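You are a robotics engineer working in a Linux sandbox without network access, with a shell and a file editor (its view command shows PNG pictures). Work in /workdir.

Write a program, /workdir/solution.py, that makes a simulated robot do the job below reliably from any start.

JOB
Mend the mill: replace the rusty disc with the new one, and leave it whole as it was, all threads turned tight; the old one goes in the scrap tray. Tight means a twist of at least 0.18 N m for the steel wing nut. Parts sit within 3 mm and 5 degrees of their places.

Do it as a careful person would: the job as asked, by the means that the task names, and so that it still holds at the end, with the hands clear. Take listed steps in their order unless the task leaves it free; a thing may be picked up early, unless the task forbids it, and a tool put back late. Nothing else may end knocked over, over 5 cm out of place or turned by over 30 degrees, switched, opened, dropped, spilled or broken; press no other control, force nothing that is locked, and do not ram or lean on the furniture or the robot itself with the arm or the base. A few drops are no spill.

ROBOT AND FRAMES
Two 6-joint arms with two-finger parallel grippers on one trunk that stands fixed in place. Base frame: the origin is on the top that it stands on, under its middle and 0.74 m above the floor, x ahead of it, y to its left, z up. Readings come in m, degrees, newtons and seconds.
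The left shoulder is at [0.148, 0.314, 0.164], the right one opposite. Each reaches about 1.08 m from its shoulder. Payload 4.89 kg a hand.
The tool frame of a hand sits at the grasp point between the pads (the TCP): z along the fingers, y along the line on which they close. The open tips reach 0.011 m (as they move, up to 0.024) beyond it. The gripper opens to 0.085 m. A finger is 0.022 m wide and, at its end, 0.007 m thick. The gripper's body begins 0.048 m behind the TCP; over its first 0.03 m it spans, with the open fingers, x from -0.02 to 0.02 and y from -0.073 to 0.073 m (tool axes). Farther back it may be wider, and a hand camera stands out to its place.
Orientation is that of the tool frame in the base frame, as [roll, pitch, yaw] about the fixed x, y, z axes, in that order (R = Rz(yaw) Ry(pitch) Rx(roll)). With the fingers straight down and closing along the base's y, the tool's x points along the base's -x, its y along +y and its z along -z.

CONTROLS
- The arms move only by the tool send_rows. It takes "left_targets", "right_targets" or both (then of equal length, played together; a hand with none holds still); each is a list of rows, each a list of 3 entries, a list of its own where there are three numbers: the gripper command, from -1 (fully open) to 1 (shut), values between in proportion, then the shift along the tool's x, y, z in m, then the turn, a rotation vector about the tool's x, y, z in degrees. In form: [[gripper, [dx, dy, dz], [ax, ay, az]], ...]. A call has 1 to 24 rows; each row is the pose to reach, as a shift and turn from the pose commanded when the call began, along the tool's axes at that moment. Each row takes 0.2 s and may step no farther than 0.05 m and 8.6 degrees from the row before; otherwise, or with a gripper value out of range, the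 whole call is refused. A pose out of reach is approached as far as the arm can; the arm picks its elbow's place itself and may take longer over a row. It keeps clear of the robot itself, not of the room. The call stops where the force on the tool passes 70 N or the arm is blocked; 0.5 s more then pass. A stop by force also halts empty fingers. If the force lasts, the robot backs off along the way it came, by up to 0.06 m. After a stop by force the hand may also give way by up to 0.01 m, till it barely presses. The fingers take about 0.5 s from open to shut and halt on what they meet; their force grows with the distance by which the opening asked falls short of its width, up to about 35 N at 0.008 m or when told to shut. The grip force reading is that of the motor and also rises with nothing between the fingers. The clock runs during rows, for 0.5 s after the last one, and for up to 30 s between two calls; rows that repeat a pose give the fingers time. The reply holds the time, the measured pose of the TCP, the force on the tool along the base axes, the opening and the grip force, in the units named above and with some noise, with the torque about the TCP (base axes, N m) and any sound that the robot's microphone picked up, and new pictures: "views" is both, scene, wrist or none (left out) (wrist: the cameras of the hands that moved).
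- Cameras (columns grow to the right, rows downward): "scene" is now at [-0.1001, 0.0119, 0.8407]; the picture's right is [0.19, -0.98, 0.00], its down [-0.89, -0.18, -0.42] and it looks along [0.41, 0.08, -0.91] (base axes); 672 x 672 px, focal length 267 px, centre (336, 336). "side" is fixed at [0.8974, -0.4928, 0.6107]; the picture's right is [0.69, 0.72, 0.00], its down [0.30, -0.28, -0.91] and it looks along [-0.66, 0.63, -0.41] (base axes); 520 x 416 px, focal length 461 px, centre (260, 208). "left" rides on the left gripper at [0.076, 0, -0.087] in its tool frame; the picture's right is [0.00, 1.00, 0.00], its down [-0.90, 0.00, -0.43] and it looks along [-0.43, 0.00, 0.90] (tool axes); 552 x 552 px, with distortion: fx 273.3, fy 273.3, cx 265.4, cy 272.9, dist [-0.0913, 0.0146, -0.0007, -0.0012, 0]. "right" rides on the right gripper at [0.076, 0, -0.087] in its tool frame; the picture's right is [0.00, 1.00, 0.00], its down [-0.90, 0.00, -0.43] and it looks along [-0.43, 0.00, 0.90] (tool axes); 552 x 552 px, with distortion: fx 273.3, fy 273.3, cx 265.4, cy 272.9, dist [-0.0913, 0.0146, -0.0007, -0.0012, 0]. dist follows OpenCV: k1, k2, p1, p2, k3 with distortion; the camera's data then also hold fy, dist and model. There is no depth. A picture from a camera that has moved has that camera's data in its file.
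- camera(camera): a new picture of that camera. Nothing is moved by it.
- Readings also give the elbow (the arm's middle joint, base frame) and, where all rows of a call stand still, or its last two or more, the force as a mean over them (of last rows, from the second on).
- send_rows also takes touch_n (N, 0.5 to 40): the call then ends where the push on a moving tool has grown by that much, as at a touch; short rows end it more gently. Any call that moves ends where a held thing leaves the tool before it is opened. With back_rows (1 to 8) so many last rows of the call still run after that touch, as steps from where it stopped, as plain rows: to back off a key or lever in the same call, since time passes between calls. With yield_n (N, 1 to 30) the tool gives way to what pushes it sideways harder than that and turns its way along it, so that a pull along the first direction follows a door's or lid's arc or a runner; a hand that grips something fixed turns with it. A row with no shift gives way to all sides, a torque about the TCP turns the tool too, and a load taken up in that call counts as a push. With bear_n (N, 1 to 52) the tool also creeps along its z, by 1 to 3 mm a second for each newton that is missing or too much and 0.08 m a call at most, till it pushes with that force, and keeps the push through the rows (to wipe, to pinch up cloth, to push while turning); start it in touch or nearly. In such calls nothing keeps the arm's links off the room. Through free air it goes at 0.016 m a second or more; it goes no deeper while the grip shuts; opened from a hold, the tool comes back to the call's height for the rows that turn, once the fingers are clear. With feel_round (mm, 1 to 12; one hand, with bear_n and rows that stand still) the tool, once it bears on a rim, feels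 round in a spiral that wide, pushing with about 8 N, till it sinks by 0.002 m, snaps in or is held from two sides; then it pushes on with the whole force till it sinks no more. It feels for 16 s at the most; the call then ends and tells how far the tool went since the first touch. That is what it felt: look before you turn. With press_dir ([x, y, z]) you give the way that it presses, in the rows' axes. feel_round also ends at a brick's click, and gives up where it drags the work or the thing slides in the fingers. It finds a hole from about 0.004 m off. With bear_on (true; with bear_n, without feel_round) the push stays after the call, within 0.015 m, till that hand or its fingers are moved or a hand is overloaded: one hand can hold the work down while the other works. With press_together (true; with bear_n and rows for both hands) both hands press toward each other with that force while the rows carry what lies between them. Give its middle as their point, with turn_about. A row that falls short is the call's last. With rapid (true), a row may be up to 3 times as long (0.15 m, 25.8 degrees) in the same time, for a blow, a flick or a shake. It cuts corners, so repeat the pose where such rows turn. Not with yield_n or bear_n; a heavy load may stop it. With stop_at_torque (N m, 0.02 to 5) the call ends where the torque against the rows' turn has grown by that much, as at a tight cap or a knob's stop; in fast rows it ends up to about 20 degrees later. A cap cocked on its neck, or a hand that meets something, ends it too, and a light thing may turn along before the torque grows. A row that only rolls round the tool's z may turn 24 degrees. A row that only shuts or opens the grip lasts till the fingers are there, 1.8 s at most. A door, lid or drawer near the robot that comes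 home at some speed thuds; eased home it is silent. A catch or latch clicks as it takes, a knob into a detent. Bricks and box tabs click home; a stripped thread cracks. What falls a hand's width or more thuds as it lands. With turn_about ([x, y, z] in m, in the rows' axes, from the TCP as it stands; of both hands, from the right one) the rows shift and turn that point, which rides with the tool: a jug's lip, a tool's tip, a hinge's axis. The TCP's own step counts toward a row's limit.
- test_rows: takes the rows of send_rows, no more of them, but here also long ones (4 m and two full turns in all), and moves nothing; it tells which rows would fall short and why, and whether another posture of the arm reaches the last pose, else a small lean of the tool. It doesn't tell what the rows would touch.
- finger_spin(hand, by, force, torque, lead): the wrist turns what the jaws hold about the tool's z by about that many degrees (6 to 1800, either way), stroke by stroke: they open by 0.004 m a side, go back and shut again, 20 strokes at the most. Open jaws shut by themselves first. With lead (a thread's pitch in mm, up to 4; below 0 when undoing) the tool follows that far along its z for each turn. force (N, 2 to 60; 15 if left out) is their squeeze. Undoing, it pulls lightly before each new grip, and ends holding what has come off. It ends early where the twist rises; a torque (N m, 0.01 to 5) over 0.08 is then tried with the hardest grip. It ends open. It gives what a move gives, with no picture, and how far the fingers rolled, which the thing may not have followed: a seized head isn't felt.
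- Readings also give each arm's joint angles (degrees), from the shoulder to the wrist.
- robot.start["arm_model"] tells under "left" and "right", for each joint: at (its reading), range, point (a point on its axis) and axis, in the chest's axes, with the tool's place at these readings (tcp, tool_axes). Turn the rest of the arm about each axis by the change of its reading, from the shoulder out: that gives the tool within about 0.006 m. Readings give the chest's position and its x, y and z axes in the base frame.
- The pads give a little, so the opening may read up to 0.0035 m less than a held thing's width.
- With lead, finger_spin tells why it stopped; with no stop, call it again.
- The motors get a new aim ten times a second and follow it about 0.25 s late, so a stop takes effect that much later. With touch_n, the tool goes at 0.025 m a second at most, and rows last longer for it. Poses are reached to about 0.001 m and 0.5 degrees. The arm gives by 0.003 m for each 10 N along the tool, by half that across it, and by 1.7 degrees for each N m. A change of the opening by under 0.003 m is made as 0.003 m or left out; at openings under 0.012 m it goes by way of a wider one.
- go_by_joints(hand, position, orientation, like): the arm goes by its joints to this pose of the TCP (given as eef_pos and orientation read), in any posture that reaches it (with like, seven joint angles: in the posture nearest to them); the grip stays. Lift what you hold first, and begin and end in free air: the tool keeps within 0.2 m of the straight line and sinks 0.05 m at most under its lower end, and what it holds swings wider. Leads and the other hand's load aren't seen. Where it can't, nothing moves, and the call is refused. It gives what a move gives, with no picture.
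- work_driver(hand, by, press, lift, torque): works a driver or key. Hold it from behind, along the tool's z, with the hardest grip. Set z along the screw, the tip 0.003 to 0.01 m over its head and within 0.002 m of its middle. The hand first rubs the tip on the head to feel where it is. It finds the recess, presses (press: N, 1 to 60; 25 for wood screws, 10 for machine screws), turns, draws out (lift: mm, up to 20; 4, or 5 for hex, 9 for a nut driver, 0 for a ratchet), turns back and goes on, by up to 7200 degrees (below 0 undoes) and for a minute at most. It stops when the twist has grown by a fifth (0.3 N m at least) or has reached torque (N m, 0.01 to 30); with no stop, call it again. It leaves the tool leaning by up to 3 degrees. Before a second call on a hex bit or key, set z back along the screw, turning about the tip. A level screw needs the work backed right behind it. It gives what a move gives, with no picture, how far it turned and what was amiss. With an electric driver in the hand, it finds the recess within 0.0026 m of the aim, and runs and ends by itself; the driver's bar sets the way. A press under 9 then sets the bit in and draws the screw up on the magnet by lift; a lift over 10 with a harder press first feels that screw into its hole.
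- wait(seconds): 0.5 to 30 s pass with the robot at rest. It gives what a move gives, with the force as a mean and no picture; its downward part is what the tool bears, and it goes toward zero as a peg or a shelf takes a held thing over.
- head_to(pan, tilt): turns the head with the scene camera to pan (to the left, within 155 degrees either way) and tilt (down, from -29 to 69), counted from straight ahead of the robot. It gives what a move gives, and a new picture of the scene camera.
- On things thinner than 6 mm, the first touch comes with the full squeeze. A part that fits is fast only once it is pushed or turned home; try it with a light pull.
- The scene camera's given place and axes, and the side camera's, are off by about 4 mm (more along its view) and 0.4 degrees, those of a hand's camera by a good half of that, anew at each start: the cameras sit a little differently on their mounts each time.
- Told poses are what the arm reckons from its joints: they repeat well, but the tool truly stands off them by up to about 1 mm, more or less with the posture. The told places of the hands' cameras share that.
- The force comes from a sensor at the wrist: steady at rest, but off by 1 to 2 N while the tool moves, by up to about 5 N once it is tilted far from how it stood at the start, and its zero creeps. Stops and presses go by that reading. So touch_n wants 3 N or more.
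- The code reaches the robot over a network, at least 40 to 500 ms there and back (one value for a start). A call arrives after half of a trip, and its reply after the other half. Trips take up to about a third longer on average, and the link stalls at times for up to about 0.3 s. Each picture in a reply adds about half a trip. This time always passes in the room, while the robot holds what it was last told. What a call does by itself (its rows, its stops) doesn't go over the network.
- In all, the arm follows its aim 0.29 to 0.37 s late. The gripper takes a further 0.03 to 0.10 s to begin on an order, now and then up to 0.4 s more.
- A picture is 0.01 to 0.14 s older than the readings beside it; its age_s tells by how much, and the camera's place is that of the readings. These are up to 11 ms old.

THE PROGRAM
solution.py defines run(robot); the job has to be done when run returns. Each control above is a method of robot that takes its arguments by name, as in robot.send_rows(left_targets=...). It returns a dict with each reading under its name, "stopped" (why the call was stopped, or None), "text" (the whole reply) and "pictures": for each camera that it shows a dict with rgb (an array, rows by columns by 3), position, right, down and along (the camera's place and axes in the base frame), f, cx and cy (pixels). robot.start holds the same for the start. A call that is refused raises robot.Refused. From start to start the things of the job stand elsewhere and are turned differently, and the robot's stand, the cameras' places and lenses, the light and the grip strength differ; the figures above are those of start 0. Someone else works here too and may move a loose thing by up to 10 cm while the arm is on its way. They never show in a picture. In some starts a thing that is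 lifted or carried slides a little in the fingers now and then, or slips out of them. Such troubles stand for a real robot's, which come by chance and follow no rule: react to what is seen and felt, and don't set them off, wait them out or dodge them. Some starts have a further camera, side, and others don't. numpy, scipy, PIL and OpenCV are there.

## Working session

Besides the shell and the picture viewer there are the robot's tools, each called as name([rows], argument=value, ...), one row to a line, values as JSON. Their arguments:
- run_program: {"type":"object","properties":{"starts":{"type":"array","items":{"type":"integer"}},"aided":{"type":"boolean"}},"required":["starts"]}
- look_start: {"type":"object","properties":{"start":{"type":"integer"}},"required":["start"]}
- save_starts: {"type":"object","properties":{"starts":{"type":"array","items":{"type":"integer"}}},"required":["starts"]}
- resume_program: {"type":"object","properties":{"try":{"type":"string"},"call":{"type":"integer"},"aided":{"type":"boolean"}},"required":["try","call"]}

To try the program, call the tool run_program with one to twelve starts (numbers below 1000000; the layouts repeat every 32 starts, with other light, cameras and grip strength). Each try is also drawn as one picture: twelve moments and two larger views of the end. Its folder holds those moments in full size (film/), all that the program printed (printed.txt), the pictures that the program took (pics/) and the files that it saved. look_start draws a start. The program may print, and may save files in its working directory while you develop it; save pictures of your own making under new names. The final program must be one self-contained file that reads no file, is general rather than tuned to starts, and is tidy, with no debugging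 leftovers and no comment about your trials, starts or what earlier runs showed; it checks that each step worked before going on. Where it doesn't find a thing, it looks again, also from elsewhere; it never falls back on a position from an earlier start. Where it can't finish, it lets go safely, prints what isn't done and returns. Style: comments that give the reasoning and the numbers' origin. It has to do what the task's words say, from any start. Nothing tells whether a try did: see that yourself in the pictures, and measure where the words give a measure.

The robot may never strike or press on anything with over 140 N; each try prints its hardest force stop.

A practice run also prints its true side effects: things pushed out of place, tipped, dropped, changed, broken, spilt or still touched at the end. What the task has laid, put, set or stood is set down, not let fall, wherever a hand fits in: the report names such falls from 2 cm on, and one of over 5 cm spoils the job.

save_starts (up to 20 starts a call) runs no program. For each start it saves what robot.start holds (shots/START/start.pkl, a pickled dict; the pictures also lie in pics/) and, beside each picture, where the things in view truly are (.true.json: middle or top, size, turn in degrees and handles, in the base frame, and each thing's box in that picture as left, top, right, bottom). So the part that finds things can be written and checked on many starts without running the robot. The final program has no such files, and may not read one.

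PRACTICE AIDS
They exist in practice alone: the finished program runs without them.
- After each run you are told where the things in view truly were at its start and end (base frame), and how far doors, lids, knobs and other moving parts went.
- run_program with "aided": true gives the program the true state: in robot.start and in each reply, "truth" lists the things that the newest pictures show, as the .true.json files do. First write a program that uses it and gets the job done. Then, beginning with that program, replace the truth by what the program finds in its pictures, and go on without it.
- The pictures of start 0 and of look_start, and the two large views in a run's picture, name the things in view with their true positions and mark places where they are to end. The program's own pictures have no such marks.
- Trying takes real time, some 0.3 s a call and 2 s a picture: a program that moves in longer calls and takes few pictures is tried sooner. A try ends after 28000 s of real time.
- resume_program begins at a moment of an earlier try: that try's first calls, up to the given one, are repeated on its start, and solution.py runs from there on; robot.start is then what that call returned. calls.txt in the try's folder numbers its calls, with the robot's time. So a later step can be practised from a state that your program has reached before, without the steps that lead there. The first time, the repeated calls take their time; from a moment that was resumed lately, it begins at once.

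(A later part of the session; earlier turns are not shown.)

run_program(starts=[0,1,2,3,17,19,5,8,13,26,7,11], aided=true)

```text
start 0: the program crashed; ended at 10 s after 3 calls; force stops 0; side effects: none; picture: runs/024_start0/film.png
truly, at the start (base frame, m): new disc middle [0.135, 0.173, 0.021], turned -25.0 degrees; mill yoke middle [0.108, 0.1, 0.124], turned 0.0 degrees; steel wing nut middle [0.134, 0.16, 0.125], turned -3.0 degrees; steel wing nut middle [0.134, 0.04, 0.125], turned -3.0 degrees; rusty disc middle [0.092, 0.1, 0.124], turned 180.0 degrees; nix scrap top [0.145, -0.12, 0.004], turned 87.0 degrees
truly, at the end (base frame, m): new disc middle [0.135, 0.173, 0.021], turned -25.0 degrees; mill yoke middle [0.108, 0.1, 0.124], turned 0.0 degrees; steel wing nut middle [0.134, 0.16, 0.125], turned -3.0 degrees; steel wing nut middle [0.134, 0.04, 0.125], turned -3.0 degrees; rusty disc middle [0.092, 0.1, 0.124], turned 180.0 degrees; nix scrap top [0.145, -0.12, 0.004], turned 87.0 degrees
   best park [[194.0, -503.0, 1101.0], -30, -15] gap 13
    #2 9.6 d out of reach, approached as far as the arm can: row 15 (row 15: the arm would meet the robot's body  [ 350.2 -474.2 1055.2] [8.8, -4.4, -0.1] 0.0851
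FAIL prepare Trouble('a pose was out of reach')
Traceback (most recent call last):
  File "solution.py", line 593, in survey
    idle.travel(goal)
    ~~~~~~~~~~~^^^^^^
  File "solution.py", line 471, in travel
    self.send(poses[1:] + straight(poses[-1], goal, 0.045, 8.4))
    ~~~~~~~~~^^^^^^^^^^^^^^^^^^^^^^^^^^^^^^^^^^^^^^^^^^^^^^^^^^^
  File "solution.py", line 435, in send
    raise Trouble(why)
<run_path>.Trouble: a pose was out of reach
Traceback (most recent call last):
  File "solution.py", line 999, in run
    try: f()
         ~^^
  File "solution.py", line 640, in prepare
    self.hand = self.eyes.survey()
                ~~~~~~~~~~~~~~~~^^
  File "solution.py", line 593, in survey
    idle.travel(goal)
    ~~~~~~~~~~~^^^^^^
  File "solution.py", line 471, in travel
    self.send(poses[1:] + straight(poses[-1], goal, 0.045, 8.4))
    ~~~~~~~~~^^^^^^^^^^^^^^^^^^^^^^^^^^^^^^^^^^^^^^^^^^^^^^^^^^^
  File "solution.py", line 435, in send
    raise Trouble(why)
<run_path>.Trouble: a pose was out of reach

During handling of the above exception, another exception occurred:

Traceback (most recent call last):
  File "solution.py", line 1001, in run
    print('FAIL',name,repr(e));traceback.print_exc(limit=-3);robot.camera(camera='scene');robot.camera(camera=job.hand.name);return
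                                                                                                              ^^^^^^^^^^^^^
AttributeError: 'NoneType' object has no attribute 'name'

start 1: the program ran to its end; ended at 17 s after 7 calls; force stops 0; side effects: none; picture: runs/024_start1/film.png
truly, at the start (base frame, m): new disc middle [0.109, -0.244, 0.021], turned -148.0 degrees; mill yoke middle [0.092, 0.0, 0.124], turned 180.0 degrees; steel wing nut middle [0.066, -0.06, 0.125], turned 177.0 degrees; steel wing nut middle [0.066, 0.06, 0.125], turned 177.0 degrees; rusty disc middle [0.108, 0.0, 0.124], turned 0.0 degrees; nix scrap top [0.093, 0.232, 0.004], turned -56.0 degrees; leaflet middle [0.376, 0.277, 0.133], turned -73.0 degrees; hand mill crank middle [0.315, -0.001, 0.053], turned to 0.0 degrees (shut 0.0, open 360.0)
truly, at the end (base frame, m): new disc middle [0.109, -0.244, 0.021], turned -148.0 degrees; mill yoke middle [0.092, 0.0, 0.124], turned 180.0 degrees; steel wing nut middle [0.066, -0.06, 0.125], turned 177.0 degrees; steel wing nut middle [0.066, 0.06, 0.125], turned 177.0 degrees; rusty disc middle [0.108, 0.0, 0.124], turned 0.0 degrees; nix scrap top [0.093, 0.232, 0.004], turned -56.0 degrees; hand mill crank middle [0.315, -0.001, 0.053], turned to 0.0 degrees (shut 0.0, open 360.0)
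truly, parts that move: hand mill crank turns from 0 (shut) to 360 (open) degrees: 0 at the start, 0 to 0 on the way, 0 at the end
   best park [[65.0, 26.0, 1029.0], 90, 0] gap 60
DONE prepare #1 5.6 N[109,-244,21]/0/42 y[92,0,124]/90/25 n[66,-60,125]/90/36 n[66,60,125]/90/36 R[108,0,124]/90/84
   best pick up the new disc [15, 15, 0] gap 18
    #5 16.5 d out of reach, approached as far as the arm can: row 4 (row 4: the arm would meet the robot's body  [ 115.4 -242.1   55.8] [-0.3, 0.0, 1.7] 0.0551
FAIL fetch Trouble('a pose was out of reach')
Traceback (most recent call last):
  File "solution.py", line 653, in reach
    if hand.line(tool, 0.01, touch_n=8):
       ~~~~~~~~~^^^^^^^^^^^^^^^^^^^^^^^
  File "solution.py", line 441, in line
    return self.send(straight(self.aim, goal, step), **options)
           ~~~~~~~~~^^^^^^^^^^^^^^^^^^^^^^^^^^^^^^^^^^^^^^^^^^^
  File "solution.py", line 435, in send
    raise Trouble(why)
<run_path>.Trouble: a pose was out of reach

start 2: the program ran to its end; ended at 359 s after 116 calls; force stops 0; side effects: none; picture: runs/024_start2/film.png
truly, at the start (base frame, m): new disc middle [0.057, -0.188, 0.021], turned 73.0 degrees; mill yoke middle [0.092, -0.1, 0.124], turned 180.0 degrees; steel wing nut middle [0.066, -0.16, 0.125], turned 177.0 degrees; steel wing nut middle [0.066, -0.04, 0.125], turned 177.0 degrees; rusty disc middle [0.108, -0.1, 0.124], turned 0.0 degrees; nix scrap top [0.168, 0.08, 0.004], turned -84.0 degrees; hand mill crank middle [0.315, -0.101, 0.053], turned to 0.0 degrees (shut 0.0, open 360.0); leaflet middle [0.373, 0.174, 0.133], turned -91.0 degrees
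truly, at the end (base frame, m): new disc middle [0.108, -0.1, 0.124], turned 90.0 degrees; mill yoke middle [0.092, -0.1, 0.124], turned -180.0 degrees; steel wing nut middle [0.051, -0.107, 0.006], turned -123.0 degrees; rusty disc middle [0.17, 0.078, 0.025], turned 125.0 degrees; nix scrap top [0.168, 0.08, 0.004], turned -84.0 degrees; scrap tray middle [0.168, 0.08, 0.015], turned -84.0 degrees; hand mill crank middle [0.315, -0.101, 0.053], turned to 0.0 degrees (shut 0.0, open 360.0)
truly, parts that move: hand mill crank turns from 0 (shut) to 360 (open) degrees: 0 at the start, 0 to 0 on the way, 0 at the end
00,124]/93/29 n[-10,-319,10]/0/20 n[-9,-99,10]/0/20 R[74,-100,184]/90/86
   best reach into the tray [210, 10] gap 11
    #84 272.1 row 13 (right hand): touch  [166.1  83.3  44. ] [-1.6, -1.8, -4.8] 0.0276
   let_go [] #85 273.5 w 40.4 [-1.7 -1.8 -2.1] N[-10,-220,21]/0/42 y[56,-100,124]/93/29 n[-10,-319,10]/0/20 n[-9,-99,10]/0/20 R[170,78,25]/0/42
DONE scrap #86 275.3 N[-10,-220,21]/0/42 y[56,-100,124]/93/29 n[-10,-319,10]/0/20 n[-9,-99,10]/0/20 R[170,78,25]/0/42
   clasp ['new disc'] #91 298.3 w 25.6 [-2.4  4.5 -1.4] N[-10,-219,21]/0/42 y[56,-100,124]/93/29 n[-10,-319,10]/0/20 n[-9,-99,10]/0/20 R[170,78,25]/0/42
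    #97 318.3 row 2 (right hand): touch  [  97.9 -100.6  135.5] [-2.1, 1.3, -3.5] 0.0256
   push_on ['new disc'] #97 318.3 w 25.6 [-2.1  1.3 -3.5] N[108,-100,125]/90/110 y[56,-100,124]/93/29 n[-10,-319,10]/0/20 n[-9,-99,10]/0/20 R[170,78,25]/0/42
   let_go [] #98 319.6 w 40.4 [-0.8  1.6  0. ] N[108,-100,124]/90/109 y[56,-100,124]/93/29 n[-10,-319,10]/0/20 n[-9,-99,10]/0/20 R[170,78,25]/0/42
DONE fit disc #99 321.2 N[108,-100,124]/90/109 y[56,-100,124]/93/29 n[-10,-319,10]/0/20 n[-9,-99,10]/0/20 R[170,78,25]/0/42
   best slide the yoke [-1, 75, 0] gap 6
   clasp ['yoke'] #104 329.6 w 16.8 [0.1 0.3 0.6] N[108,-100,124]/90/109 y[56,-100,124]/93/29 n[-10,-319,10]/0/20 n[-9,-99,10]/0/20 R[170,78,25]/0/42
    #105 333.5 row 14 (right hand): touch  [  96.6 -160.5  138.3] [-1.3, 1.9, 1.8] 0.0168
   let_go [] #106 334.9 w 30.4 [0.2 1.7 0.3] N[108,-100,124]/90/110 y[92,-100,124]/90/25 n[-10,-319,10]/0/20 n[-9,-99,10]/0/20 R[170,78,25]/0/42
DONE yoke in #107 336.4 N[108,-100,124]/90/108 y[92,-100,124]/90/25 n[-10,-319,10]/0/20 n[-9,-99,10]/0/20 R[170,78,25]/0/42
   clasp ['nut 1'] #112 350.6 w 3.6 [-2.2  5.7 -3.1] N[108,-100,124]/90/108 y[92,-100,124]/90/25 n[-10,-319,10]/0/20 n[-9,-100,10]/0/20 R[170,78,25]/0/42
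    #114 357.9 row 18 (right hand): the held thing left the tool ['heard: thud'] [ -10.  -106.3  165.2] [-0.3, 3.5, -0.5] 0.0
FAIL fit 1 Dropped('a part slipped out of the fingers')
Traceback (most recent call last):
  File "solution.py", line 794, in fit_nut
    hand.travel(backed(before, 0.04))
    ~~~~~~~~~~~^^^^^^^^^^^^^^^^^^^^^^
  File "solution.py", line 471, in travel
    self.send(poses[1:] + straight(poses[-1], goal, 0.045, 8.4))
    ~~~~~~~~~^^^^^^^^^^^^^^^^^^^^^^^^^^^^^^^^^^^^^^^^^^^^^^^^^^^
  File "solution.py", line 433, in send
    raise Dropped("a part slipped out of the fingers")
<run_path>.Dropped: a part slipped out of the fingers

start 3: the program ran to its end; ended at 245 s after 72 calls; force stops 0; side effects: none; picture: runs/024_start3/film.png
truly, at the start (base frame, m): new disc middle [0.325, 0.02, 0.021], turned 133.0 degrees; mill yoke middle [0.092, 0.1, 0.124], turned 180.0 degrees; steel wing nut middle [0.066, 0.04, 0.125], turned 177.0 degrees; steel wing nut middle [0.066, 0.16, 0.125], turned 177.0 degrees; rusty disc middle [0.108, 0.1, 0.124], turned 0.0 degrees; nix scrap top [0.038, 0.191, 0.004], turned -73.0 degrees; leaflet middle [0.426, 0.418, 0.133], turned -90.0 degrees; hand mill crank middle [0.315, 0.099, 0.053], turned to 0.0 degrees (shut 0.0, open 360.0)
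truly, at the end (base frame, m): new disc middle [-0.01, -0.121, 0.021], turned 43.0 degrees; mill yoke middle [0.092, 0.1, 0.124], turned -176.0 degrees; steel wing nut middle [-0.025, -0.28, 0.01], turned 30.0 degrees; steel wing nut middle [-0.01, -0.221, 0.01], turned 0.0 degrees; rusty disc middle [0.108, 0.1, 0.124], turned 0.0 degrees; nix scrap top [0.038, 0.191, 0.004], turned -73.0 degrees
truly, parts that move: hand mill crank turns from 0 (shut) to 360 (open) degrees: 0 at the start, 0 to 0 on the way, 0 at the end
 19.5 w 28.1 [ 0.1 -0.4 -0.1] N[325,19,21]/0/42 y[92,100,124]/90/25 n[66,40,125]/90/36 n[66,160,125]/90/36 R[108,100,124]/90/84
   best stand the new disc [[-10.0, -120.0, 0.0], 90] gap 14
    #12 31.8 row 11 (right hand): touch  [  -9.6 -120.    40.8] [0.2, 0.0, -3.4] 0.0281
   let_go [] #13 33.1 w 40.3 [ 0.  -0.1 -0.7] N[-10,-121,21]/0/42 y[92,100,124]/90/25 n[66,40,125]/90/36 n[66,160,125]/90/36 R[108,100,124]/90/84
DONE fetch #14 34.5 N[-10,-121,21]/0/42 y[92,100,124]/90/25 n[66,40,125]/90/36 n[66,160,125]/90/36 R[108,100,124]/90/84
   best take a nut off [75, 10, 17] gap 14
   best turn a nut [0] gap 7
   clasp ['nut'] #32 104.7 w 4.0 [-1.7  2.1  1.6] N[-10,-121,21]/0/42 y[93,100,124]/90/25 n[66,40,125]/90/36 n[60,160,125]/90/38 R[108,100,124]/90/84
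   best stand a nut [[-10.0, -220.0, 0.0]] gap 8
    #40 129.2 row 11 (right hand): touch  [ -16.7 -220.    24.3] [-6.1, -1.5, 2.2] 0.004
   let_go [] #41 130.5 w 32.0 [-6.3 -1.4  1.6] N[-10,-121,21]/0/42 y[93,100,124]/90/25 n[66,40,125]/90/36 n[-10,-221,10]/0/20 R[108,100,124]/90/84
DONE undo 1 #42 132.2 N[-10,-121,21]/0/42 y[93,100,124]/90/25 n[66,40,125]/90/36 n[-10,-221,10]/0/20 R[108,100,124]/90/84
   best take a nut off [83, 25, 7] gap 5
   best turn a nut [-5] gap 2
   clasp ['nut'] #60 207.2 w 3.6 [-0.3 -0.3  1.2] N[-10,-121,21]/0/42 y[92,100,124]/90/25 n[60,40,125]/90/39 n[-10,-221,10]/0/20 R[108,100,124]/90/84
   best stand a nut [[-25.0, -280.0, 0.0]] gap 8
    #66 226.2 row 12 (right hand): touch  [ -39.7 -288.1   23.9] [-5.6, -0.5, 1.0] 0.0036
   let_go [] #67 227.5 w 32.0 [-5.6 -0.5  0.6] N[-10,-121,21]/0/42 y[92,100,124]/90/25 n[-25,-280,10]/0/20 n[-10,-221,10]/0/20 R[108,100,124]/90/84
DONE undo -1 #68 229.2 N[-10,-121,21]/0/42 y[92,100,124]/90/25 n[-25,-280,10]/0/20 n[-10,-221,10]/0/20 R[108,100,124]/90/84
   best slide the yoke [1, 85, 15] gap 7
    #70 244.5 d out of reach, approached as far as the arm can: row 18 (row 18: the arm would meet the robot's body  [   2.7 -244.5 1064.4] [-4.2, 0.6, -4.7] 0.0288
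FAIL yoke out Trouble('a pose was out of reach')
Traceback (most recent call last):
  File "solution.py", line 652, in reach
    hand.travel(backed(tool, by), opening)
    ~~~~~~~~~~~^^^^^^^^^^^^^^^^^^^^^^^^^^^
  File "solution.py", line 471, in travel
    self.send(poses[1:] + straight(poses[-1], goal, 0.045, 8.4))
    ~~~~~~~~~^^^^^^^^^^^^^^^^^^^^^^^^^^^^^^^^^^^^^^^^^^^^^^^^^^^
  File "solution.py", line 435, in send
    raise Trouble(why)
<run_path>.Trouble: a pose was out of reach

start 17: the program ran to its end; ended at 223 s after 68 calls; force stops 0; side effects: nix nut0 is still touched; picture: runs/024_start17/film.png
truly, at the start (base frame, m): new disc middle [0.259, -0.176, 0.021], turned -42.0 degrees; mill yoke middle [0.093, -0.05, 0.124], turned -180.0 degrees; steel wing nut middle [0.066, -0.11, 0.125], turned 177.0 degrees; steel wing nut middle [0.066, 0.01, 0.125], turned 177.0 degrees; rusty disc middle [0.108, -0.05, 0.124], turned 0.0 degrees; nix scrap top [0.04, 0.149, 0.004], turned -95.0 degrees; leaflet middle [0.449, 0.222, 0.133], turned -96.0 degrees; hand mill crank middle [0.315, -0.051, 0.053], turned to 0.0 degrees (shut 0.0, open 360.0)
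truly, at the end (base frame, m): new disc middle [-0.011, -0.151, 0.021], turned 49.0 degrees; mill yoke middle [0.092, -0.05, 0.124], turned -176.0 degrees; steel wing nut middle [-0.017, -0.33, 0.04], turned -17.0 degrees; steel wing nut middle [-0.01, -0.25, 0.01], turned 15.0 degrees; rusty disc middle [0.108, -0.05, 0.124], turned 0.0 degrees; nix scrap top [0.04, 0.149, 0.004], turned -95.0 degrees; hand mill crank middle [0.315, -0.051, 0.053], turned to 0.0 degrees (shut 0.0, open 360.0)
truly, parts that move: hand mill crank turns from 0 (shut) to 360 (open) degrees: 0 at the start, 0 to 0 on the way, 0 at the end
   best park [[65.0, 26.0, 1029.0], 90, 0] gap 60
DONE prepare #2 6.7 N[259,-176,21]/0/42 y[93,-50,124]/90/25 n[66,-110,125]/90/36 n[66,10,125]/90/36 R[108,-50,124]/90/84
   best pick up the new disc [0, 0, 0] gap 17
   clasp ['new disc'] #7 18.9 w 28.1 [1.3 1.  0.4] N[259,-177,21]/0/42 y[93,-50,124]/90/25 n[66,-110,125]/90/36 n[66,10,125]/90/36 R[108,-50,124]/90/84
   best stand the new disc [[-10.0, -150.0, 0.0], -90] gap 14
    #12 37.1 row 12 (right hand): touch  [ -10.5 -150.7   40.8] [0.2, 0.4, -2.3] 0.0281
   let_go [] #13 38.3 w 40.3 [0.3 0.2 0.2] N[-11,-151,21]/0/42 y[93,-50,124]/90/25 n[66,-110,125]/90/36 n[66,10,125]/90/36 R[108,-50,124]/90/84
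DONE fetch #14 39.8 N[-11,-151,21]/0/42 y[93,-50,124]/90/25 n[66,-110,125]/90/36 n[66,10,125]/90/36 R[108,-50,124]/90/84
   best take a nut off [75, 45, 7] gap 3
   best turn a nut [20] gap 4
   clasp ['nut'] #34 115.7 w 3.6 [-0.3  3.5 -1. ] N[-11,-151,21]/0/42 y[93,-50,124]/90/25 n[66,-110,125]/90/36 n[60,10,125]/90/36 R[108,-50,124]/90/84
   best stand a nut [[-10.0, -250.0, 0.0]] gap 11
    #41 134.9 row 11 (right hand): touch  [ -25.9 -254.7   27. ] [2.0, 7.0, 0.7] 0.0036
   let_go [] #42 136.1 w 32.0 [2.  6.7 0.1] N[-11,-151,21]/0/42 y[93,-50,124]/90/25 n[66,-110,125]/90/36 n[-10,-250,10]/0/20 R[108,-50,124]/90/84
DONE undo 1 #43 137.6 N[-11,-151,21]/0/42 y[93,-50,124]/90/25 n[66,-110,125]/90/36 n[-10,-250,10]/0/20 R[108,-50,124]/90/84
   best take a nut off [75, 0, 17] gap 14
   best turn a nut [-15] gap 7
   clasp ['nut'] #62 210.8 w 4.0 [-0.1  1.6  0.8] N[-11,-151,21]/0/42 y[92,-50,124]/90/25 n[60,-110,125]/91/36 n[-10,-250,10]/0/20 R[108,-50,124]/90/84
   best stand a nut [[-10.0, -330.0, 0.0]] gap 8
    #66 222.1 d out of reach, approached as far as the arm can: row 7 (row 7: the arm would meet the robot's body  [ -23.7 -326.6   53.9] [0.6, 6.8, -1.5] 0.004
FAIL undo -1 Trouble('a pose was out of reach')
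Traceback (most recent call last):
  File "solution.py", line 697, in stand
    hand.travel(raised(tool, 0.03))
    ~~~~~~~~~~~^^^^^^^^^^^^^^^^^^^^
  File "solution.py", line 471, in travel
    self.send(poses[1:] + straight(poses[-1], goal, 0.045, 8.4))
    ~~~~~~~~~^^^^^^^^^^^^^^^^^^^^^^^^^^^^^^^^^^^^^^^^^^^^^^^^^^^
  File "solution.py", line 435, in send
    raise Trouble(why)
<run_path>.Trouble: a pose was out of reach

start 19: the program ran to its end; ended at 193 s after 59 calls; force stops 0; side effects: none; picture: runs/024_start19/film.png
truly, at the start (base frame, m): new disc middle [0.024, -0.115, 0.021], turned 107.0 degrees; mill yoke middle [0.092, 0.05, 0.124], turned 180.0 degrees; steel wing nut middle [0.066, -0.01, 0.125], turned 177.0 degrees; steel wing nut middle [0.066, 0.11, 0.125], turned 177.0 degrees; rusty disc middle [0.108, 0.05, 0.124], turned 0.0 degrees; nix scrap top [0.066, 0.153, 0.004], turned -81.0 degrees; leaflet middle [0.372, 0.379, 0.133], turned -97.0 degrees
truly, at the end (base frame, m): new disc middle [-0.011, -0.13, 0.021], turned 157.0 degrees; mill yoke middle [0.092, 0.05, 0.124], turned -174.0 degrees; steel wing nut middle [0.06, -0.01, 0.125], turned -90.0 degrees; steel wing nut middle [-0.009, -0.23, 0.01], turned 0.0 degrees; rusty disc middle [0.108, 0.05, 0.124], turned 0.0 degrees; nix scrap top [0.066, 0.153, 0.004], turned -81.0 degrees; scrap tray middle [0.066, 0.153, 0.015], turned -81.0 degrees; hand mill crank middle [0.315, 0.049, 0.053], turned to 0.0 degrees (shut 0.0, open 360.0)
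truly, parts that move: hand mill crank turns from 0 (shut) to 360 (open) degrees: 0 at the start, 0 to 0 on the way, 0 at the end
   best park [[65.0, 26.0, 1028.0], 90, 0] gap 60
DONE prepare #3 8.4 N[24,-115,21]/0/42 y[92,50,124]/90/25 n[66,-10,125]/90/36 n[66,110,125]/90/36 R[108,50,124]/90/84
   best pick up the new disc [45, 0, 180] gap 14
   clasp ['new disc'] #7 18.2 w 26.1 [ 0.5 -0.7  1.3] N[24,-115,21]/0/42 y[92,50,124]/90/25 n[66,-10,125]/90/36 n[66,110,125]/90/36 R[108,50,124]/90/84
   best stand the new disc [[-10.0, -130.0, 0.0], -90] gap 14
    #12 27.0 row 11 (right hand): touch  [ -10.6 -130.2   41.5] [0.2, -0.6, -2.8] 0.0261
   let_go [] #13 28.2 w 40.3 [-0.2 -0.5  0. ] N[-11,-130,21]/0/42 y[92,50,124]/90/25 n[66,-10,125]/90/36 n[66,110,125]/90/36 R[108,50,124]/90/84
DONE fetch #14 29.6 N[-11,-130,21]/0/42 y[92,50,124]/90/25 n[66,-10,125]/90/36 n[66,110,125]/90/36 R[108,50,124]/90/84
   best take a nut off [75, 20, 17] gap 14
   best turn a nut [0] gap 7
   clasp ['nut'] #32 98.0 w 4.0 [ 1.   0.  -0.8] N[-11,-130,21]/0/42 y[93,50,124]/90/25 n[66,-10,125]/90/36 n[60,110,125]/90/39 R[108,50,124]/90/84
   best stand a nut [[-10.0, -230.0, 0.0]] gap 8
    #39 119.2 row 11 (right hand): touch  [ -16.9 -230.4   24.3] [2.4, 0.1, -2.6] 0.004
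   let_go [] #40 120.4 w 32.0 [ 2.4  0.2 -3.5] N[-11,-130,21]/0/42 y[93,50,124]/90/25 n[66,-10,125]/90/36 n[-9,-230,10]/0/20 R[108,50,124]/90/84
DONE undo 1 #41 122.0 N[-11,-130,21]/0/42 y[93,50,124]/90/25 n[66,-10,125]/90/36 n[-9,-230,10]/0/20 R[108,50,124]/90/84
   best take a nut off [75, -45, 7] gap 3
   best turn a nut [-10] gap 5
    #57 193.0 d out of reach, approached as far as the arm can: row 12 (row 12: the arm would meet the robot's body  [ 32.8 -42.6 171.9] [0.7, -1.0, -0.2] 0.032
FAIL undo -1 Trouble('a pose was out of reach')
Traceback (most recent call last):
  File "solution.py", line 652, in reach
    hand.travel(backed(tool, by), opening)
    ~~~~~~~~~~~^^^^^^^^^^^^^^^^^^^^^^^^^^^
  File "solution.py", line 471, in travel
    self.send(poses[1:] + straight(poses[-1], goal, 0.045, 8.4))
    ~~~~~~~~~^^^^^^^^^^^^^^^^^^^^^^^^^^^^^^^^^^^^^^^^^^^^^^^^^^^
  File "solution.py", line 435, in send
    raise Trouble(why)
<run_path>.Trouble: a pose was out of reach

start 5: the program ran to its end; ended at 285 s after 94 calls; force stops 0; side effects: nix plate is still touched; picture: runs/024_start5/film.png
truly, at the start (base frame, m): new disc middle [0.1, -0.12, 0.021], turned -95.0 degrees; mill yoke middle [0.092, 0.0, 0.124], turned 180.0 degrees; steel wing nut middle [0.066, -0.06, 0.125], turned 177.0 degrees; steel wing nut middle [0.066, 0.06, 0.125], turned 177.0 degrees; rusty disc middle [0.108, 0.0, 0.124], turned 0.0 degrees; nix scrap top [0.068, 0.186, 0.004], turned -85.0 degrees; leaflet middle [0.474, 0.348, 0.133], turned -109.0 degrees; hand mill crank middle [0.315, -0.001, 0.053], turned to 0.0 degrees (shut 0.0, open 360.0)
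truly, at the end (base frame, m): new disc middle [0.074, 0.001, 0.128], turned 90.0 degrees; mill yoke middle [0.056, 0.0, 0.124], turned 180.0 degrees; rusty disc middle [0.073, 0.183, 0.025], turned 177.0 degrees; nix scrap top [0.068, 0.186, 0.004], turned -85.0 degrees; scrap tray middle [0.068, 0.186, 0.015], turned -85.0 degrees; hand mill crank middle [0.315, -0.001, 0.053], turned to 0.0 degrees (shut 0.0, open 360.0)
truly, parts that move: hand mill crank turns from 0 (shut) to 360 (open) degrees: 0 at the start, 0 to 0 on the way, 0 at the end
nut'] #54 186.3 w 4.0 [ 0.  -0.1  0.1] N[-10,-120,21]/0/42 y[92,0,124]/90/25 n[60,-60,125]/90/38 n[-10,-220,10]/0/20 R[108,0,124]/90/84
   best stand a nut [[-10.0, -300.0, 0.0]] gap 8
    #60 200.7 row 10 (right hand): touch  [ -17.2 -302.3   24.7] [-0.4, 0.1, 1.7] 0.004
   let_go [] #61 201.9 w 32.0 [-0.5  0.   0.9] N[-10,-120,21]/0/42 y[92,0,124]/90/25 n[-10,-300,10]/0/20 n[-10,-220,10]/0/20 R[108,0,124]/90/84
DONE undo -1 #62 203.4 N[-10,-120,21]/0/42 y[92,0,124]/90/25 n[-10,-300,10]/0/20 n[-10,-220,10]/0/20 R[108,0,124]/90/84
   best slide the yoke [-1, 75, 0] gap 6
   clasp ['yoke'] #67 215.9 w 16.8 [0.1 0.4 1.2] N[-10,-120,21]/0/42 y[92,0,124]/90/25 n[-10,-300,10]/0/20 n[-10,-220,10]/0/20 R[108,0,124]/90/84
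   let_go [] #69 220.4 w 30.5 [ 0.  -0.3  0.1] N[-10,-120,21]/0/42 y[56,0,124]/93/29 n[-10,-300,10]/0/20 n[-10,-220,10]/0/20 R[108,0,124]/90/84
DONE yoke out #70 221.7 N[-10,-120,21]/0/42 y[56,0,124]/93/29 n[-10,-300,10]/0/20 n[-10,-220,10]/0/20 R[108,0,124]/90/84
   best draw the disc [74, -20, 13] gap 3
   clasp ['rusty disc'] #74 228.4 w 26.0 [-0.3  1.7  1. ] N[-10,-120,21]/0/42 y[56,0,124]/93/29 n[-10,-300,10]/0/20 n[-10,-220,10]/0/20 R[108,0,124]/90/85
DONE draw #76 235.8 N[-10,-120,21]/0/42 y[56,0,124]/93/29 n[-10,-300,10]/0/20 n[-10,-220,10]/0/20 R[74,0,184]/90/85
   best reach into the tray [240, 20] gap 17
    #80 249.0 row 12 (right hand): touch  [ 70.2 185.   50.2] [-0.8, -0.9, -1.4] 0.026
   let_go [] #81 250.2 w 40.5 [-0.2 -1.1  1.2] N[-10,-120,21]/0/42 y[56,0,124]/93/29 n[-10,-300,10]/0/20 n[-10,-220,10]/0/20 R[73,183,25]/0/42
DONE scrap #82 251.7 N[-10,-120,21]/0/42 y[56,0,124]/93/29 n[-10,-300,10]/0/20 n[-10,-220,10]/0/20 R[73,183,25]/0/42
   clasp ['new disc'] #88 270.5 w 27.5 [-0.1 -0.4  1.6] N[-10,-120,21]/0/42 y[56,0,124]/93/29 n[-10,-300,10]/0/20 n[-10,-220,10]/0/20 R[73,183,25]/0/42
    #92 284.8 d out of reach, approached as far as the arm can: row 12 (row 12: the arm would meet the robot's body  [ 65.2  -3.2 138.5] [0.7, -0.7, -3.1] 0.0275
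FAIL fit disc Trouble('a pose was out of reach')
Traceback (most recent call last):
  File "solution.py", line 936, in fit_disc
    if hand.line(before, 5 * MM, touch_n=6):
       ~~~~~~~~~^^^^^^^^^^^^^^^^^^^^^^^^^^^
  File "solution.py", line 441, in line
    return self.send(straight(self.aim, goal, step), **options)
           ~~~~~~~~~^^^^^^^^^^^^^^^^^^^^^^^^^^^^^^^^^^^^^^^^^^^
  File "solution.py", line 435, in send
    raise Trouble(why)
<run_path>.Trouble: a pose was out of reach

start 8: the program ran to its end; ended at 299 s after 92 calls; force stops 0; side effects: none; picture: runs/024_start8/film.png
truly, at the start (base frame, m): new disc middle [0.265, -0.275, 0.021], turned -40.0 degrees; mill yoke middle [0.093, -0.1, 0.124], turned -180.0 degrees; steel wing nut middle [0.066, -0.16, 0.125], turned 177.0 degrees; steel wing nut middle [0.066, -0.04, 0.125], turned 177.0 degrees; rusty disc middle [0.108, -0.1, 0.124], turned 0.0 degrees; nix scrap top [0.069, 0.159, 0.004], turned -130.0 degrees; hand mill crank middle [0.315, -0.101, 0.053], turned to 0.0 degrees (shut 0.0, open 360.0); leaflet middle [0.414, 0.13, 0.133], turned -103.0 degrees
truly, at the end (base frame, m): new disc middle [0.057, -0.119, 0.021], turned 48.0 degrees; mill yoke middle [0.056, -0.1, 0.124], turned 180.0 degrees; steel wing nut middle [-0.01, -0.3, 0.01], turned -15.0 degrees; steel wing nut middle [-0.01, -0.22, 0.01], turned 0.0 degrees; rusty disc middle [0.075, 0.156, 0.025], turned 153.0 degrees; nix scrap top [0.069, 0.159, 0.004], turned -130.0 degrees; scrap tray middle [0.069, 0.159, 0.015], turned -130.0 degrees; hand mill crank middle [0.315, -0.101, 0.053], turned to 0.0 degrees (shut 0.0, open 360.0)
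truly, parts that move: hand mill crank turns from 0 (shut) to 360 (open) degrees: 0 at the start, 0 to 0 on the way, 0 at the end
4] N[-24,-120,21]/0/42 y[93,-100,124]/90/25 n[66,-160,125]/90/36 n[-10,-220,10]/0/20 R[108,-100,124]/90/84
DONE undo 1 #37 124.2 N[-24,-120,21]/0/42 y[93,-100,124]/90/25 n[66,-160,125]/90/36 n[-10,-220,10]/0/20 R[108,-100,124]/90/84
   best take a nut off [75, 0, 17] gap 14
   best turn a nut [-15] gap 7
   clasp ['nut'] #55 198.2 w 4.0 [-1.  -0.1  0. ] N[-24,-120,21]/0/42 y[93,-100,124]/90/25 n[60,-160,125]/90/36 n[-10,-220,10]/0/20 R[108,-100,124]/90/84
   best stand a nut [[-10.0, -300.0, 0.0]] gap 8
    #61 214.2 row 12 (right hand): touch  [ -16.4 -298.2   24. ] [3.2, -1.2, 0.6] 0.004
   let_go [] #62 215.5 w 32.0 [ 3.  -1.2  0.2] N[-24,-120,21]/0/42 y[93,-100,124]/90/25 n[-10,-300,10]/0/20 n[-10,-220,10]/0/20 R[108,-100,124]/90/84
DONE undo -1 #63 217.2 N[-24,-120,21]/0/42 y[93,-100,124]/90/25 n[-10,-300,10]/0/20 n[-10,-220,10]/0/20 R[108,-100,124]/90/84
   best slide the yoke [-1, 75, 0] gap 6
   clasp ['yoke'] #68 231.1 w 16.8 [0.7 0.2 0.6] N[-24,-120,21]/0/42 y[93,-100,124]/90/25 n[-10,-300,10]/0/20 n[-10,-220,10]/0/20 R[108,-100,124]/90/84
   let_go [] #70 235.9 w 30.4 [ 1.1 -0.1 -0.1] N[-24,-120,21]/0/42 y[56,-100,124]/93/29 n[-10,-300,10]/0/20 n[-10,-220,10]/0/20 R[108,-100,124]/90/84
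DONE yoke out #71 237.4 N[-24,-120,21]/0/42 y[56,-100,124]/93/29 n[-10,-300,10]/0/20 n[-10,-220,10]/0/20 R[108,-100,124]/90/84
   best draw the disc [66, 0, 13] gap 5
   clasp ['rusty disc'] #75 244.6 w 27.6 [1.2 0.6 0.5] N[-24,-120,21]/0/42 y[56,-100,124]/93/29 n[-10,-300,10]/0/20 n[-10,-220,10]/0/20 R[108,-100,124]/90/85
DONE draw #77 252.4 N[-24,-120,21]/0/42 y[56,-100,124]/93/29 n[-10,-300,10]/0/20 n[-10,-220,10]/0/20 R[75,-100,184]/90/85
   best reach into the tray [280, 10] gap 12
    #82 268.5 row 15 (right hand): touch  [ 65.3 160.8  41.8] [2.4, -0.1, -2.9] 0.0276
   let_go [] #83 269.8 w 40.4 [ 2.5 -0.5  0.2] N[-24,-120,21]/0/42 y[56,-100,124]/93/29 n[-10,-300,10]/0/20 n[-10,-220,10]/0/20 R[75,156,25]/0/42
DONE scrap #84 271.6 N[-24,-120,21]/0/42 y[56,-100,124]/93/29 n[-10,-300,10]/0/20 n[-10,-220,10]/0/20 R[75,156,25]/0/42
FAIL fit disc Trouble('the fingers missed the new disc')
Traceback (most recent call last):
  File "solution.py", line 708, in take
    self.clasp(kind.gauge, name)
    ~~~~~~~~~~^^^^^^^^^^^^^^^^^^
  File "solution.py", line 977, in g
    r=f(s,*a,**k);d=s.link.latest;h=getattr(s,'hand',None)
  File "solution.py", line 662, in clasp
    raise Trouble(f"the fingers missed the {name}")
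<run_path>.Trouble: the fingers missed the new disc

start 13: the program ran to its end; ended at 302 s after 101 calls; force stops 0; side effects: none; picture: runs/024_start13/film.png
truly, at the start (base frame, m): new disc middle [0.228, -0.031, 0.021], turned 177.0 degrees; mill yoke middle [0.092, 0.1, 0.124], turned 180.0 degrees; steel wing nut middle [0.066, 0.04, 0.125], turned 177.0 degrees; steel wing nut middle [0.066, 0.16, 0.125], turned 177.0 degrees; rusty disc middle [0.108, 0.1, 0.124], turned 0.0 degrees; nix scrap top [0.046, 0.236, 0.004], turned -51.0 degrees; leaflet middle [0.459, 0.321, 0.133], turned -96.0 degrees
truly, at the end (base frame, m): new disc middle [-0.01, -0.121, 0.021], turned 83.0 degrees; mill yoke middle [0.057, 0.1, 0.124], turned -180.0 degrees; steel wing nut middle [-0.026, -0.281, 0.01], turned 29.0 degrees; steel wing nut middle [-0.008, -0.22, 0.01], turned 0.0 degrees; rusty disc middle [0.052, 0.234, 0.025], turned 137.0 degrees; nix scrap top [0.046, 0.236, 0.004], turned -51.0 degrees; scrap tray middle [0.046, 0.236, 0.015], turned -51.0 degrees; hand mill crank middle [0.315, 0.099, 0.053], turned to 0.0 degrees (shut 0.0, open 360.0)
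truly, parts that move: hand mill crank turns from 0 (shut) to 360 (open) degrees: 0 at the start, 0 to 0 on the way, 0 at the end
42 y[92,100,124]/90/25 n[60,40,125]/90/39 n[-8,-220,10]/0/20 R[108,100,124]/90/84
   best stand a nut [[-25.0, -280.0, 0.0]] gap 8
    #68 221.3 row 10 (right hand): touch  [ -39.9 -288.8   26.6] [-2.7, 1.2, -1.0] 0.0035
   let_go [] #69 222.5 w 32.0 [-2.6  1.4 -1.3] N[-10,-121,21]/0/42 y[92,100,124]/90/25 n[-26,-281,10]/0/20 n[-8,-220,10]/0/20 R[108,100,124]/90/84
DONE undo -1 #70 223.9 N[-10,-121,21]/0/42 y[92,100,124]/90/25 n[-26,-281,10]/0/20 n[-8,-220,10]/0/20 R[108,100,124]/90/84
   best slide the yoke [-1, 85, -15] gap 7
   clasp ['yoke'] #76 240.0 w 16.0 [-0.7  0.2  1.9] N[-10,-121,21]/0/42 y[92,100,124]/90/25 n[-26,-281,10]/0/20 n[-8,-220,10]/0/20 R[108,100,124]/90/84
   let_go [] #78 244.6 w 30.5 [-0.1 -0.6 -0.4] N[-10,-121,21]/0/42 y[57,100,124]/93/29 n[-26,-281,10]/0/20 n[-8,-220,10]/0/20 R[108,100,124]/90/84
DONE yoke out #79 246.0 N[-10,-121,21]/0/42 y[57,100,124]/93/29 n[-26,-281,10]/0/20 n[-8,-220,10]/0/20 R[108,100,124]/90/84
   best draw the disc [72, 16, 13] gap 5
   clasp ['rusty disc'] #84 255.4 w 26.0 [-0.8 -1.   0.8] N[-10,-121,21]/0/42 y[57,100,124]/93/29 n[-26,-281,10]/0/20 n[-8,-220,10]/0/20 R[108,100,124]/90/91
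DONE draw #86 263.1 N[-10,-121,21]/0/42 y[57,100,124]/93/29 n[-26,-281,10]/0/20 n[-8,-220,10]/0/20 R[74,100,185]/90/92
   best reach into the tray [210, 25] gap 19
    #90 276.3 row 12 (right hand): touch  [ 53.1 233.8  53.9] [-0.1, 1.2, -1.5] 0.0255
   let_go [] #91 277.5 w 40.5 [-0.3  1.   0.9] N[-10,-121,21]/0/42 y[57,100,124]/93/29 n[-26,-281,10]/0/20 n[-8,-220,10]/0/20 R[52,234,25]/0/42
DONE scrap #92 279.1 N[-10,-121,21]/0/42 y[57,100,124]/93/29 n[-26,-281,10]/0/20 n[-8,-220,10]/0/20 R[52,234,25]/0/42
   clasp ['new disc'] #98 300.0 w 27.5 [-2.8  0.8  0.7] N[-10,-121,21]/0/42 y[57,100,124]/93/29 n[-26,-281,10]/0/20 n[-8,-220,10]/0/20 R[52,234,25]/0/42
    #99 301.5 row 3 (right hand): the held thing left the tool  [ -20.5 -120.2   60.2] [-1.4, 1.5, -0.7] 0.0
FAIL fit disc Dropped('a part slipped out of the fingers')
Traceback (most recent call last):
  File "solution.py", line 444, in move
    return self.line(pose(by) @ self.aim, step, **options)
           ~~~~~~~~~^^^^^^^^^^^^^^^^^^^^^^^^^^^^^^^^^^^^^^
  File "solution.py", line 441, in line
    return self.send(straight(self.aim, goal, step), **options)
           ~~~~~~~~~^^^^^^^^^^^^^^^^^^^^^^^^^^^^^^^^^^^^^^^^^^^
  File "solution.py", line 433, in send
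    raise Dropped("a part slipped out of the fingers")
<run_path>.Dropped: a part slipped out of the fingers

start 26: the program ran to its end; ended at 760 s after 341 calls; force stops 0; side effects: none; picture: runs/024_start26/film.png
truly, at the start (base frame, m): new disc middle [0.312, -0.107, 0.021], turned 99.0 degrees; mill yoke middle [0.092, 0.0, 0.124], turned 180.0 degrees; steel wing nut middle [0.066, -0.06, 0.125], turned 177.0 degrees; steel wing nut middle [0.066, 0.06, 0.125], turned 177.0 degrees; rusty disc middle [0.108, 0.0, 0.124], turned 0.0 degrees; nix scrap top [0.032, 0.175, 0.004], turned -129.0 degrees; leaflet middle [0.371, 0.309, 0.133], turned -86.0 degrees
truly, at the end (base frame, m): new disc middle [0.108, 0.0, 0.124], turned 89.0 degrees; mill yoke middle [0.093, 0.0, 0.124], turned -12.0 degrees; steel wing nut middle [0.066, -0.06, 0.125], turned 90.0 degrees; steel wing nut middle [0.066, 0.06, 0.125], turned -90.0 degrees; rusty disc middle [0.035, 0.171, 0.025], turned 164.0 degrees; nix scrap top [0.032, 0.175, 0.004], turned -129.0 degrees; hand mill crank middle [0.315, -0.001, 0.053], turned to 0.0 degrees (shut 0.0, open 360.0); scrap tray middle [0.032, 0.175, 0.015], turned -129.0 degrees
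truly, parts that move: hand mill crank turns from 0 (shut) to 360 (open) degrees: 0 at the start, 0 to 0 on the way, 0 at the end
 -51.  160.8] [-2.3 -6.4 20.9] [-63. -18.  -6.]
      wrench [ 54.8 -51.6 160.6] [-2.4 -6.6 21. ] [-64. -16.  -6.]
      wrench [ 54.8 -51.4 160.3] [-0.6 -8.7 21.8] [-71. -19.  -4.]
      wrench [ 54.6 -51.9 159.9] [ 0.1 -7.6 23.9] [-72. -20.  -2.]
      wrench [ 54.7 -54.1 150. ] [ 0.8 -9.3  2.4] [-13. -16.   0.]
      wrench [ 54.7 -53.8 149.2] [ 0.3 -9.3  2.8] [-13. -13.  -1.]
      wrench [ 54.4 -54.  148.6] [ 0.2 -9.3  2.5] [-14. -14.  -1.]
      wrench [ 54.3 -54.  148. ] [ 0.4 -9.3  2.3] [-15. -12.  -2.]
      wrench [ 54.1 -53.9 146.4] [ 0.  -8.8  2.1] [-12. -13.  -2.]
      wrench [ 54.5 -54.1 145.7] [-1.5 -8.5  1.8] [-13. -13.  -3.]
      wrench [ 54.5 -53.8 144.7] [ 0.1 -8.9  2. ] [ -8. -15.  -2.]
      wrench [ 54.5 -54.  143.8] [-1.4 -7.9  1.8] [ -8. -13.  -2.]
      wrench [ 54.4 -53.9 142.9] [ 0.1 -8.3  1.8] [-10. -14.  -1.]
      wrench [ 54.4 -53.7 141.9] [-1.1 -7.8  1.8] [-7. -9. -2.]
      wrench [ 54.2 -53.6 141.3] [ 0.5 -9.   1.7] [-1. -9. -2.]
      wrench [ 54.8 -53.6 140.2] [-1.2 -8.5  1.5] [-3. -9. -4.]
      wrench [ 54.1 -53.4 139.7] [ 0.  -9.4  2. ] [ -2. -11.  -3.]
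      wrench [ 54.4 -53.4 138.9] [-1.5 -8.5  2.1] [-11. -12.  -4.]
      wrench [ 54.3 -53.4 138.1] [-0.1 -9.6  2.6] [ -6. -14.  -4.]
      wrench [ 54.5 -53.2 136.8] [ 0.3 -9.5  2.2] [ -4. -12.  -4.]
      wrench [ 54.1 -53.1 135.9] [ 0.4 -9.4  2.5] [ -5. -10.  -2.]
      wrench [ 54.6 -53.2 135.1] [-1.4 -8.5  2. ] [ -3. -12.  -4.]
      wrench [ 54.2 -52.9 134.2] [ 0.4 -8.6  2.3] [-11. -10.  -1.]
      wrench [ 54.4 -53.  133.4] [-1.5 -8.   1.9] [ -8. -16.  -3.]
      wrench [ 54.2 -52.9 132.7] [ 0.2 -8.4  2.2] [-10. -13.  -1.]
      wrench [ 54.3 -52.4 131.2] [ -2.5 -10.7   2.4] [ -6. -17.  -7.]
    #321 734.9 row 9 (right hand): touch  [ 54.6 -83.4 159.2] [-0.2, 2.4, 0.8] 0.0346
      wrench [ 54.6 -83.4 159.2] [0.2 2.6 1.1] [ 5. -6.  5.]
      wrench [ 54.5 -83.6 159.1] [0.6 3.8 1.9] [ 8. -7.  5.]
      wrench [ 54.5 -84.  158.9] [1.3 6.8 1. ] [ 11. -10.   5.]
      wrench [ 54.6 -84.3 158.9] [-1.4  8.   1.4] [16. -5. 10.]
      wrench [ 54.5 -84.9 158.7] [-1.3 10.4  3.3] [26. -8. 11.]
      wrench [ 54.5 -85.2 158.6] [-1.1 11.1  3.5] [30. -5. 12.]
      wrench [ 54.7 -85.6 158.8] [-0.3 14.   3.3] [33. -7. 12.]
      wrench [ 54.7 -85.9 158.7] [-0.8 14.1  5.4] [ 37. -10.  13.]
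      wrench [ 54.7 -86.2 158.7] [-1.4 15.   5.7] [ 33. -13.  12.]
DONE tighten -1 #341 759.6 N[108,0,124]/90/93 y[93,0,124]/90/25 n[66,-60,125]/90/38 n[66,60,125]/90/38 R[35,171,25]/0/42

start 7: the program ran to its end; ended at 15 s after 7 calls; force stops 0; side effects: none; picture: runs/024_start7/film.png
truly, at the start (base frame, m): new disc middle [0.175, -0.233, 0.021], turned -48.0 degrees; mill yoke middle [0.092, 0.0, 0.124], turned 180.0 degrees; steel wing nut middle [0.066, -0.06, 0.125], turned 177.0 degrees; steel wing nut middle [0.066, 0.06, 0.125], turned 177.0 degrees; rusty disc middle [0.108, 0.0, 0.124], turned 0.0 degrees; nix scrap top [0.063, 0.211, 0.004], turned -77.0 degrees; leaflet middle [0.355, 0.242, 0.133], turned -105.0 degrees; hand mill crank middle [0.315, -0.001, 0.053], turned to 0.0 degrees (shut 0.0, open 360.0)
truly, at the end (base frame, m): new disc middle [0.175, -0.233, 0.021], turned -48.0 degrees; mill yoke middle [0.092, 0.0, 0.124], turned 180.0 degrees; steel wing nut middle [0.066, -0.06, 0.125], turned 177.0 degrees; steel wing nut middle [0.066, 0.06, 0.125], turned 177.0 degrees; rusty disc middle [0.108, 0.0, 0.124], turned 0.0 degrees; nix scrap top [0.063, 0.211, 0.004], turned -77.0 degrees; hand mill crank middle [0.315, -0.001, 0.053], turned to 0.0 degrees (shut 0.0, open 360.0)
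truly, parts that move: hand mill crank turns from 0 (shut) to 360 (open) degrees: 0 at the start, 0 to 0 on the way, 0 at the end
   best park [[65.0, 26.0, 1029.0], 90, 0] gap 60
DONE prepare #2 5.9 N[175,-233,21]/0/42 y[92,0,124]/90/25 n[66,-60,125]/90/36 n[66,60,125]/90/36 R[108,0,124]/90/84
   best pick up the new disc [0, 0, 0] gap 13
    #5 14.8 d out of reach, approached as far as the arm can: row 4 (row 4: the arm would meet the robot's body  [ 175.  -233.1   58.9] [0.2, -0.6, -0.1] 0.0552
FAIL fetch Trouble('a pose was out of reach')
Traceback (most recent call last):
  File "solution.py", line 653, in reach
    if hand.line(tool, 0.01, touch_n=8):
       ~~~~~~~~~^^^^^^^^^^^^^^^^^^^^^^^
  File "solution.py", line 441, in line
    return self.send(straight(self.aim, goal, step), **options)
           ~~~~~~~~~^^^^^^^^^^^^^^^^^^^^^^^^^^^^^^^^^^^^^^^^^^^
  File "solution.py", line 435, in send
    raise Trouble(why)
<run_path>.Trouble: a pose was out of reach

start 11: the program ran to its end; ended at 295 s after 95 calls; force stops 0; side effects: nix plate is still touched; picture: runs/024_start11/film.png
truly, at the start (base frame, m): new disc middle [0.043, -0.166, 0.021], turned 65.0 degrees; mill yoke middle [0.092, 0.0, 0.124], turned 180.0 degrees; steel wing nut middle [0.066, -0.06, 0.125], turned 177.0 degrees; steel wing nut middle [0.066, 0.06, 0.125], turned 177.0 degrees; rusty disc middle [0.108, 0.0, 0.124], turned 0.0 degrees; nix scrap top [0.124, 0.234, 0.004], turned -84.0 degrees; leaflet middle [0.403, 0.245, 0.133], turned -93.0 degrees; hand mill crank middle [0.315, -0.001, 0.053], turned to -0.0 degrees (shut 0.0, open 360.0)
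truly, at the end (base frame, m): new disc middle [0.077, 0.0, 0.137], turned 99.0 degrees; mill yoke middle [0.056, 0.0, 0.124], turned 180.0 degrees; steel wing nut middle [-0.01, -0.3, 0.01], turned 0.0 degrees; steel wing nut middle [-0.01, -0.22, 0.01], turned 0.0 degrees; rusty disc middle [0.131, 0.232, 0.025], turned -172.0 degrees; nix scrap top [0.124, 0.234, 0.004], turned -84.0 degrees; hand mill crank middle [0.315, -0.001, 0.053], turned to -0.0 degrees (shut 0.0, open 360.0); scrap tray middle [0.124, 0.234, 0.015], turned -84.0 degrees; leaflet middle [0.403, 0.245, 0.133], turned -93.0 degrees
truly, parts that move: hand mill crank turns from 0 (shut) to 360 (open) degrees: -0 at the start, -0 to -0 on the way, -0 at the end
,10]/0/20 R[108,0,124]/90/84
DONE undo 1 #37 118.2 N[-9,-120,21]/0/42 y[93,0,124]/90/25 n[66,-60,125]/90/36 n[-10,-220,10]/0/20 R[108,0,124]/90/84
   best take a nut off [75, -10, 17] gap 12
   best turn a nut [-15] gap 7
   clasp ['nut'] #55 189.1 w 3.9 [-0.1 -0.2 -0.3] N[-9,-120,21]/0/42 y[92,0,124]/90/25 n[60,-60,125]/90/38 n[-10,-220,10]/0/20 R[108,0,124]/90/84
   best stand a nut [[-10.0, -300.0, 0.0]] gap 8
    #61 204.0 row 11 (right hand): touch  [ -16.9 -300.4   24.1] [1.6, 0.0, 1.2] 0.0039
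   let_go [] #62 205.1 w 32.1 [1.4 0.  0.6] N[-9,-120,21]/0/42 y[92,0,124]/90/25 n[-10,-300,10]/0/20 n[-10,-220,10]/0/20 R[108,0,124]/90/84
DONE undo -1 #63 206.5 N[-9,-120,21]/0/42 y[92,0,124]/90/25 n[-10,-300,10]/0/20 n[-10,-220,10]/0/20 R[108,0,124]/90/84
   best slide the yoke [-1, 75, 0] gap 6
   clasp ['yoke'] #68 220.7 w 16.8 [-0.9 -1.8  0.1] N[-9,-120,21]/0/42 y[92,0,124]/90/25 n[-10,-300,10]/0/20 n[-10,-220,10]/0/20 R[108,0,124]/90/84
   let_go [] #70 225.2 w 30.0 [ 0.4 -0.3 -0.5] N[-9,-120,21]/0/42 y[56,0,124]/93/29 n[-10,-300,10]/0/20 n[-10,-220,10]/0/20 R[108,0,124]/90/84
DONE yoke out #71 226.6 N[-9,-120,21]/0/42 y[56,0,124]/93/29 n[-10,-300,10]/0/20 n[-10,-220,10]/0/20 R[108,0,124]/90/84
   best draw the disc [74, -20, 13] gap 3
   clasp ['rusty disc'] #75 233.4 w 26.1 [-0.4 -1.9 -0.3] N[-9,-120,21]/0/42 y[56,0,124]/93/29 n[-10,-300,10]/0/20 n[-10,-220,10]/0/20 R[108,0,124]/90/85
DONE draw #77 241.0 N[-9,-120,21]/0/42 y[56,0,124]/93/29 n[-10,-300,10]/0/20 n[-10,-220,10]/0/20 R[73,1,185]/90/86
   best reach into the tray [250, 20] gap 23
    #81 253.5 row 14 (right hand): touch  [126.9 233.1  49. ] [0.7, -0.2, -2.1] 0.0261
   let_go [] #82 254.7 w 40.5 [ 1.4 -0.2  0.8] N[-9,-120,21]/0/42 y[56,0,124]/93/29 n[-10,-300,10]/0/20 n[-10,-220,10]/0/20 R[131,232,25]/0/42
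DONE scrap #83 256.2 N[-9,-120,21]/0/42 y[56,0,124]/93/29 n[-10,-300,10]/0/20 n[-10,-220,10]/0/20 R[131,232,25]/0/42
   clasp ['new disc'] #89 276.6 w 25.5 [ 0.4 -0.1  0.4] N[-9,-120,21]/0/42 y[56,0,124]/93/29 n[-10,-300,10]/0/20 n[-10,-220,10]/0/20 R[131,232,25]/0/42
    #93 294.9 row 12 (right hand): touch  [ 63.8  -3.6 147.1] [-3.8, 0.5, -4.9] 0.0255
FAIL fit disc Trouble("the new disc doesn't go in before the shaft")
Traceback (most recent call last):
  File "solution.py", line 999, in run
    try: f()
         ~^^
  File "solution.py", line 937, in fit_disc
    raise Trouble("the new disc doesn't go in before the shaft")
<run_path>.Trouble: the new disc doesn't go in before the shaft
```

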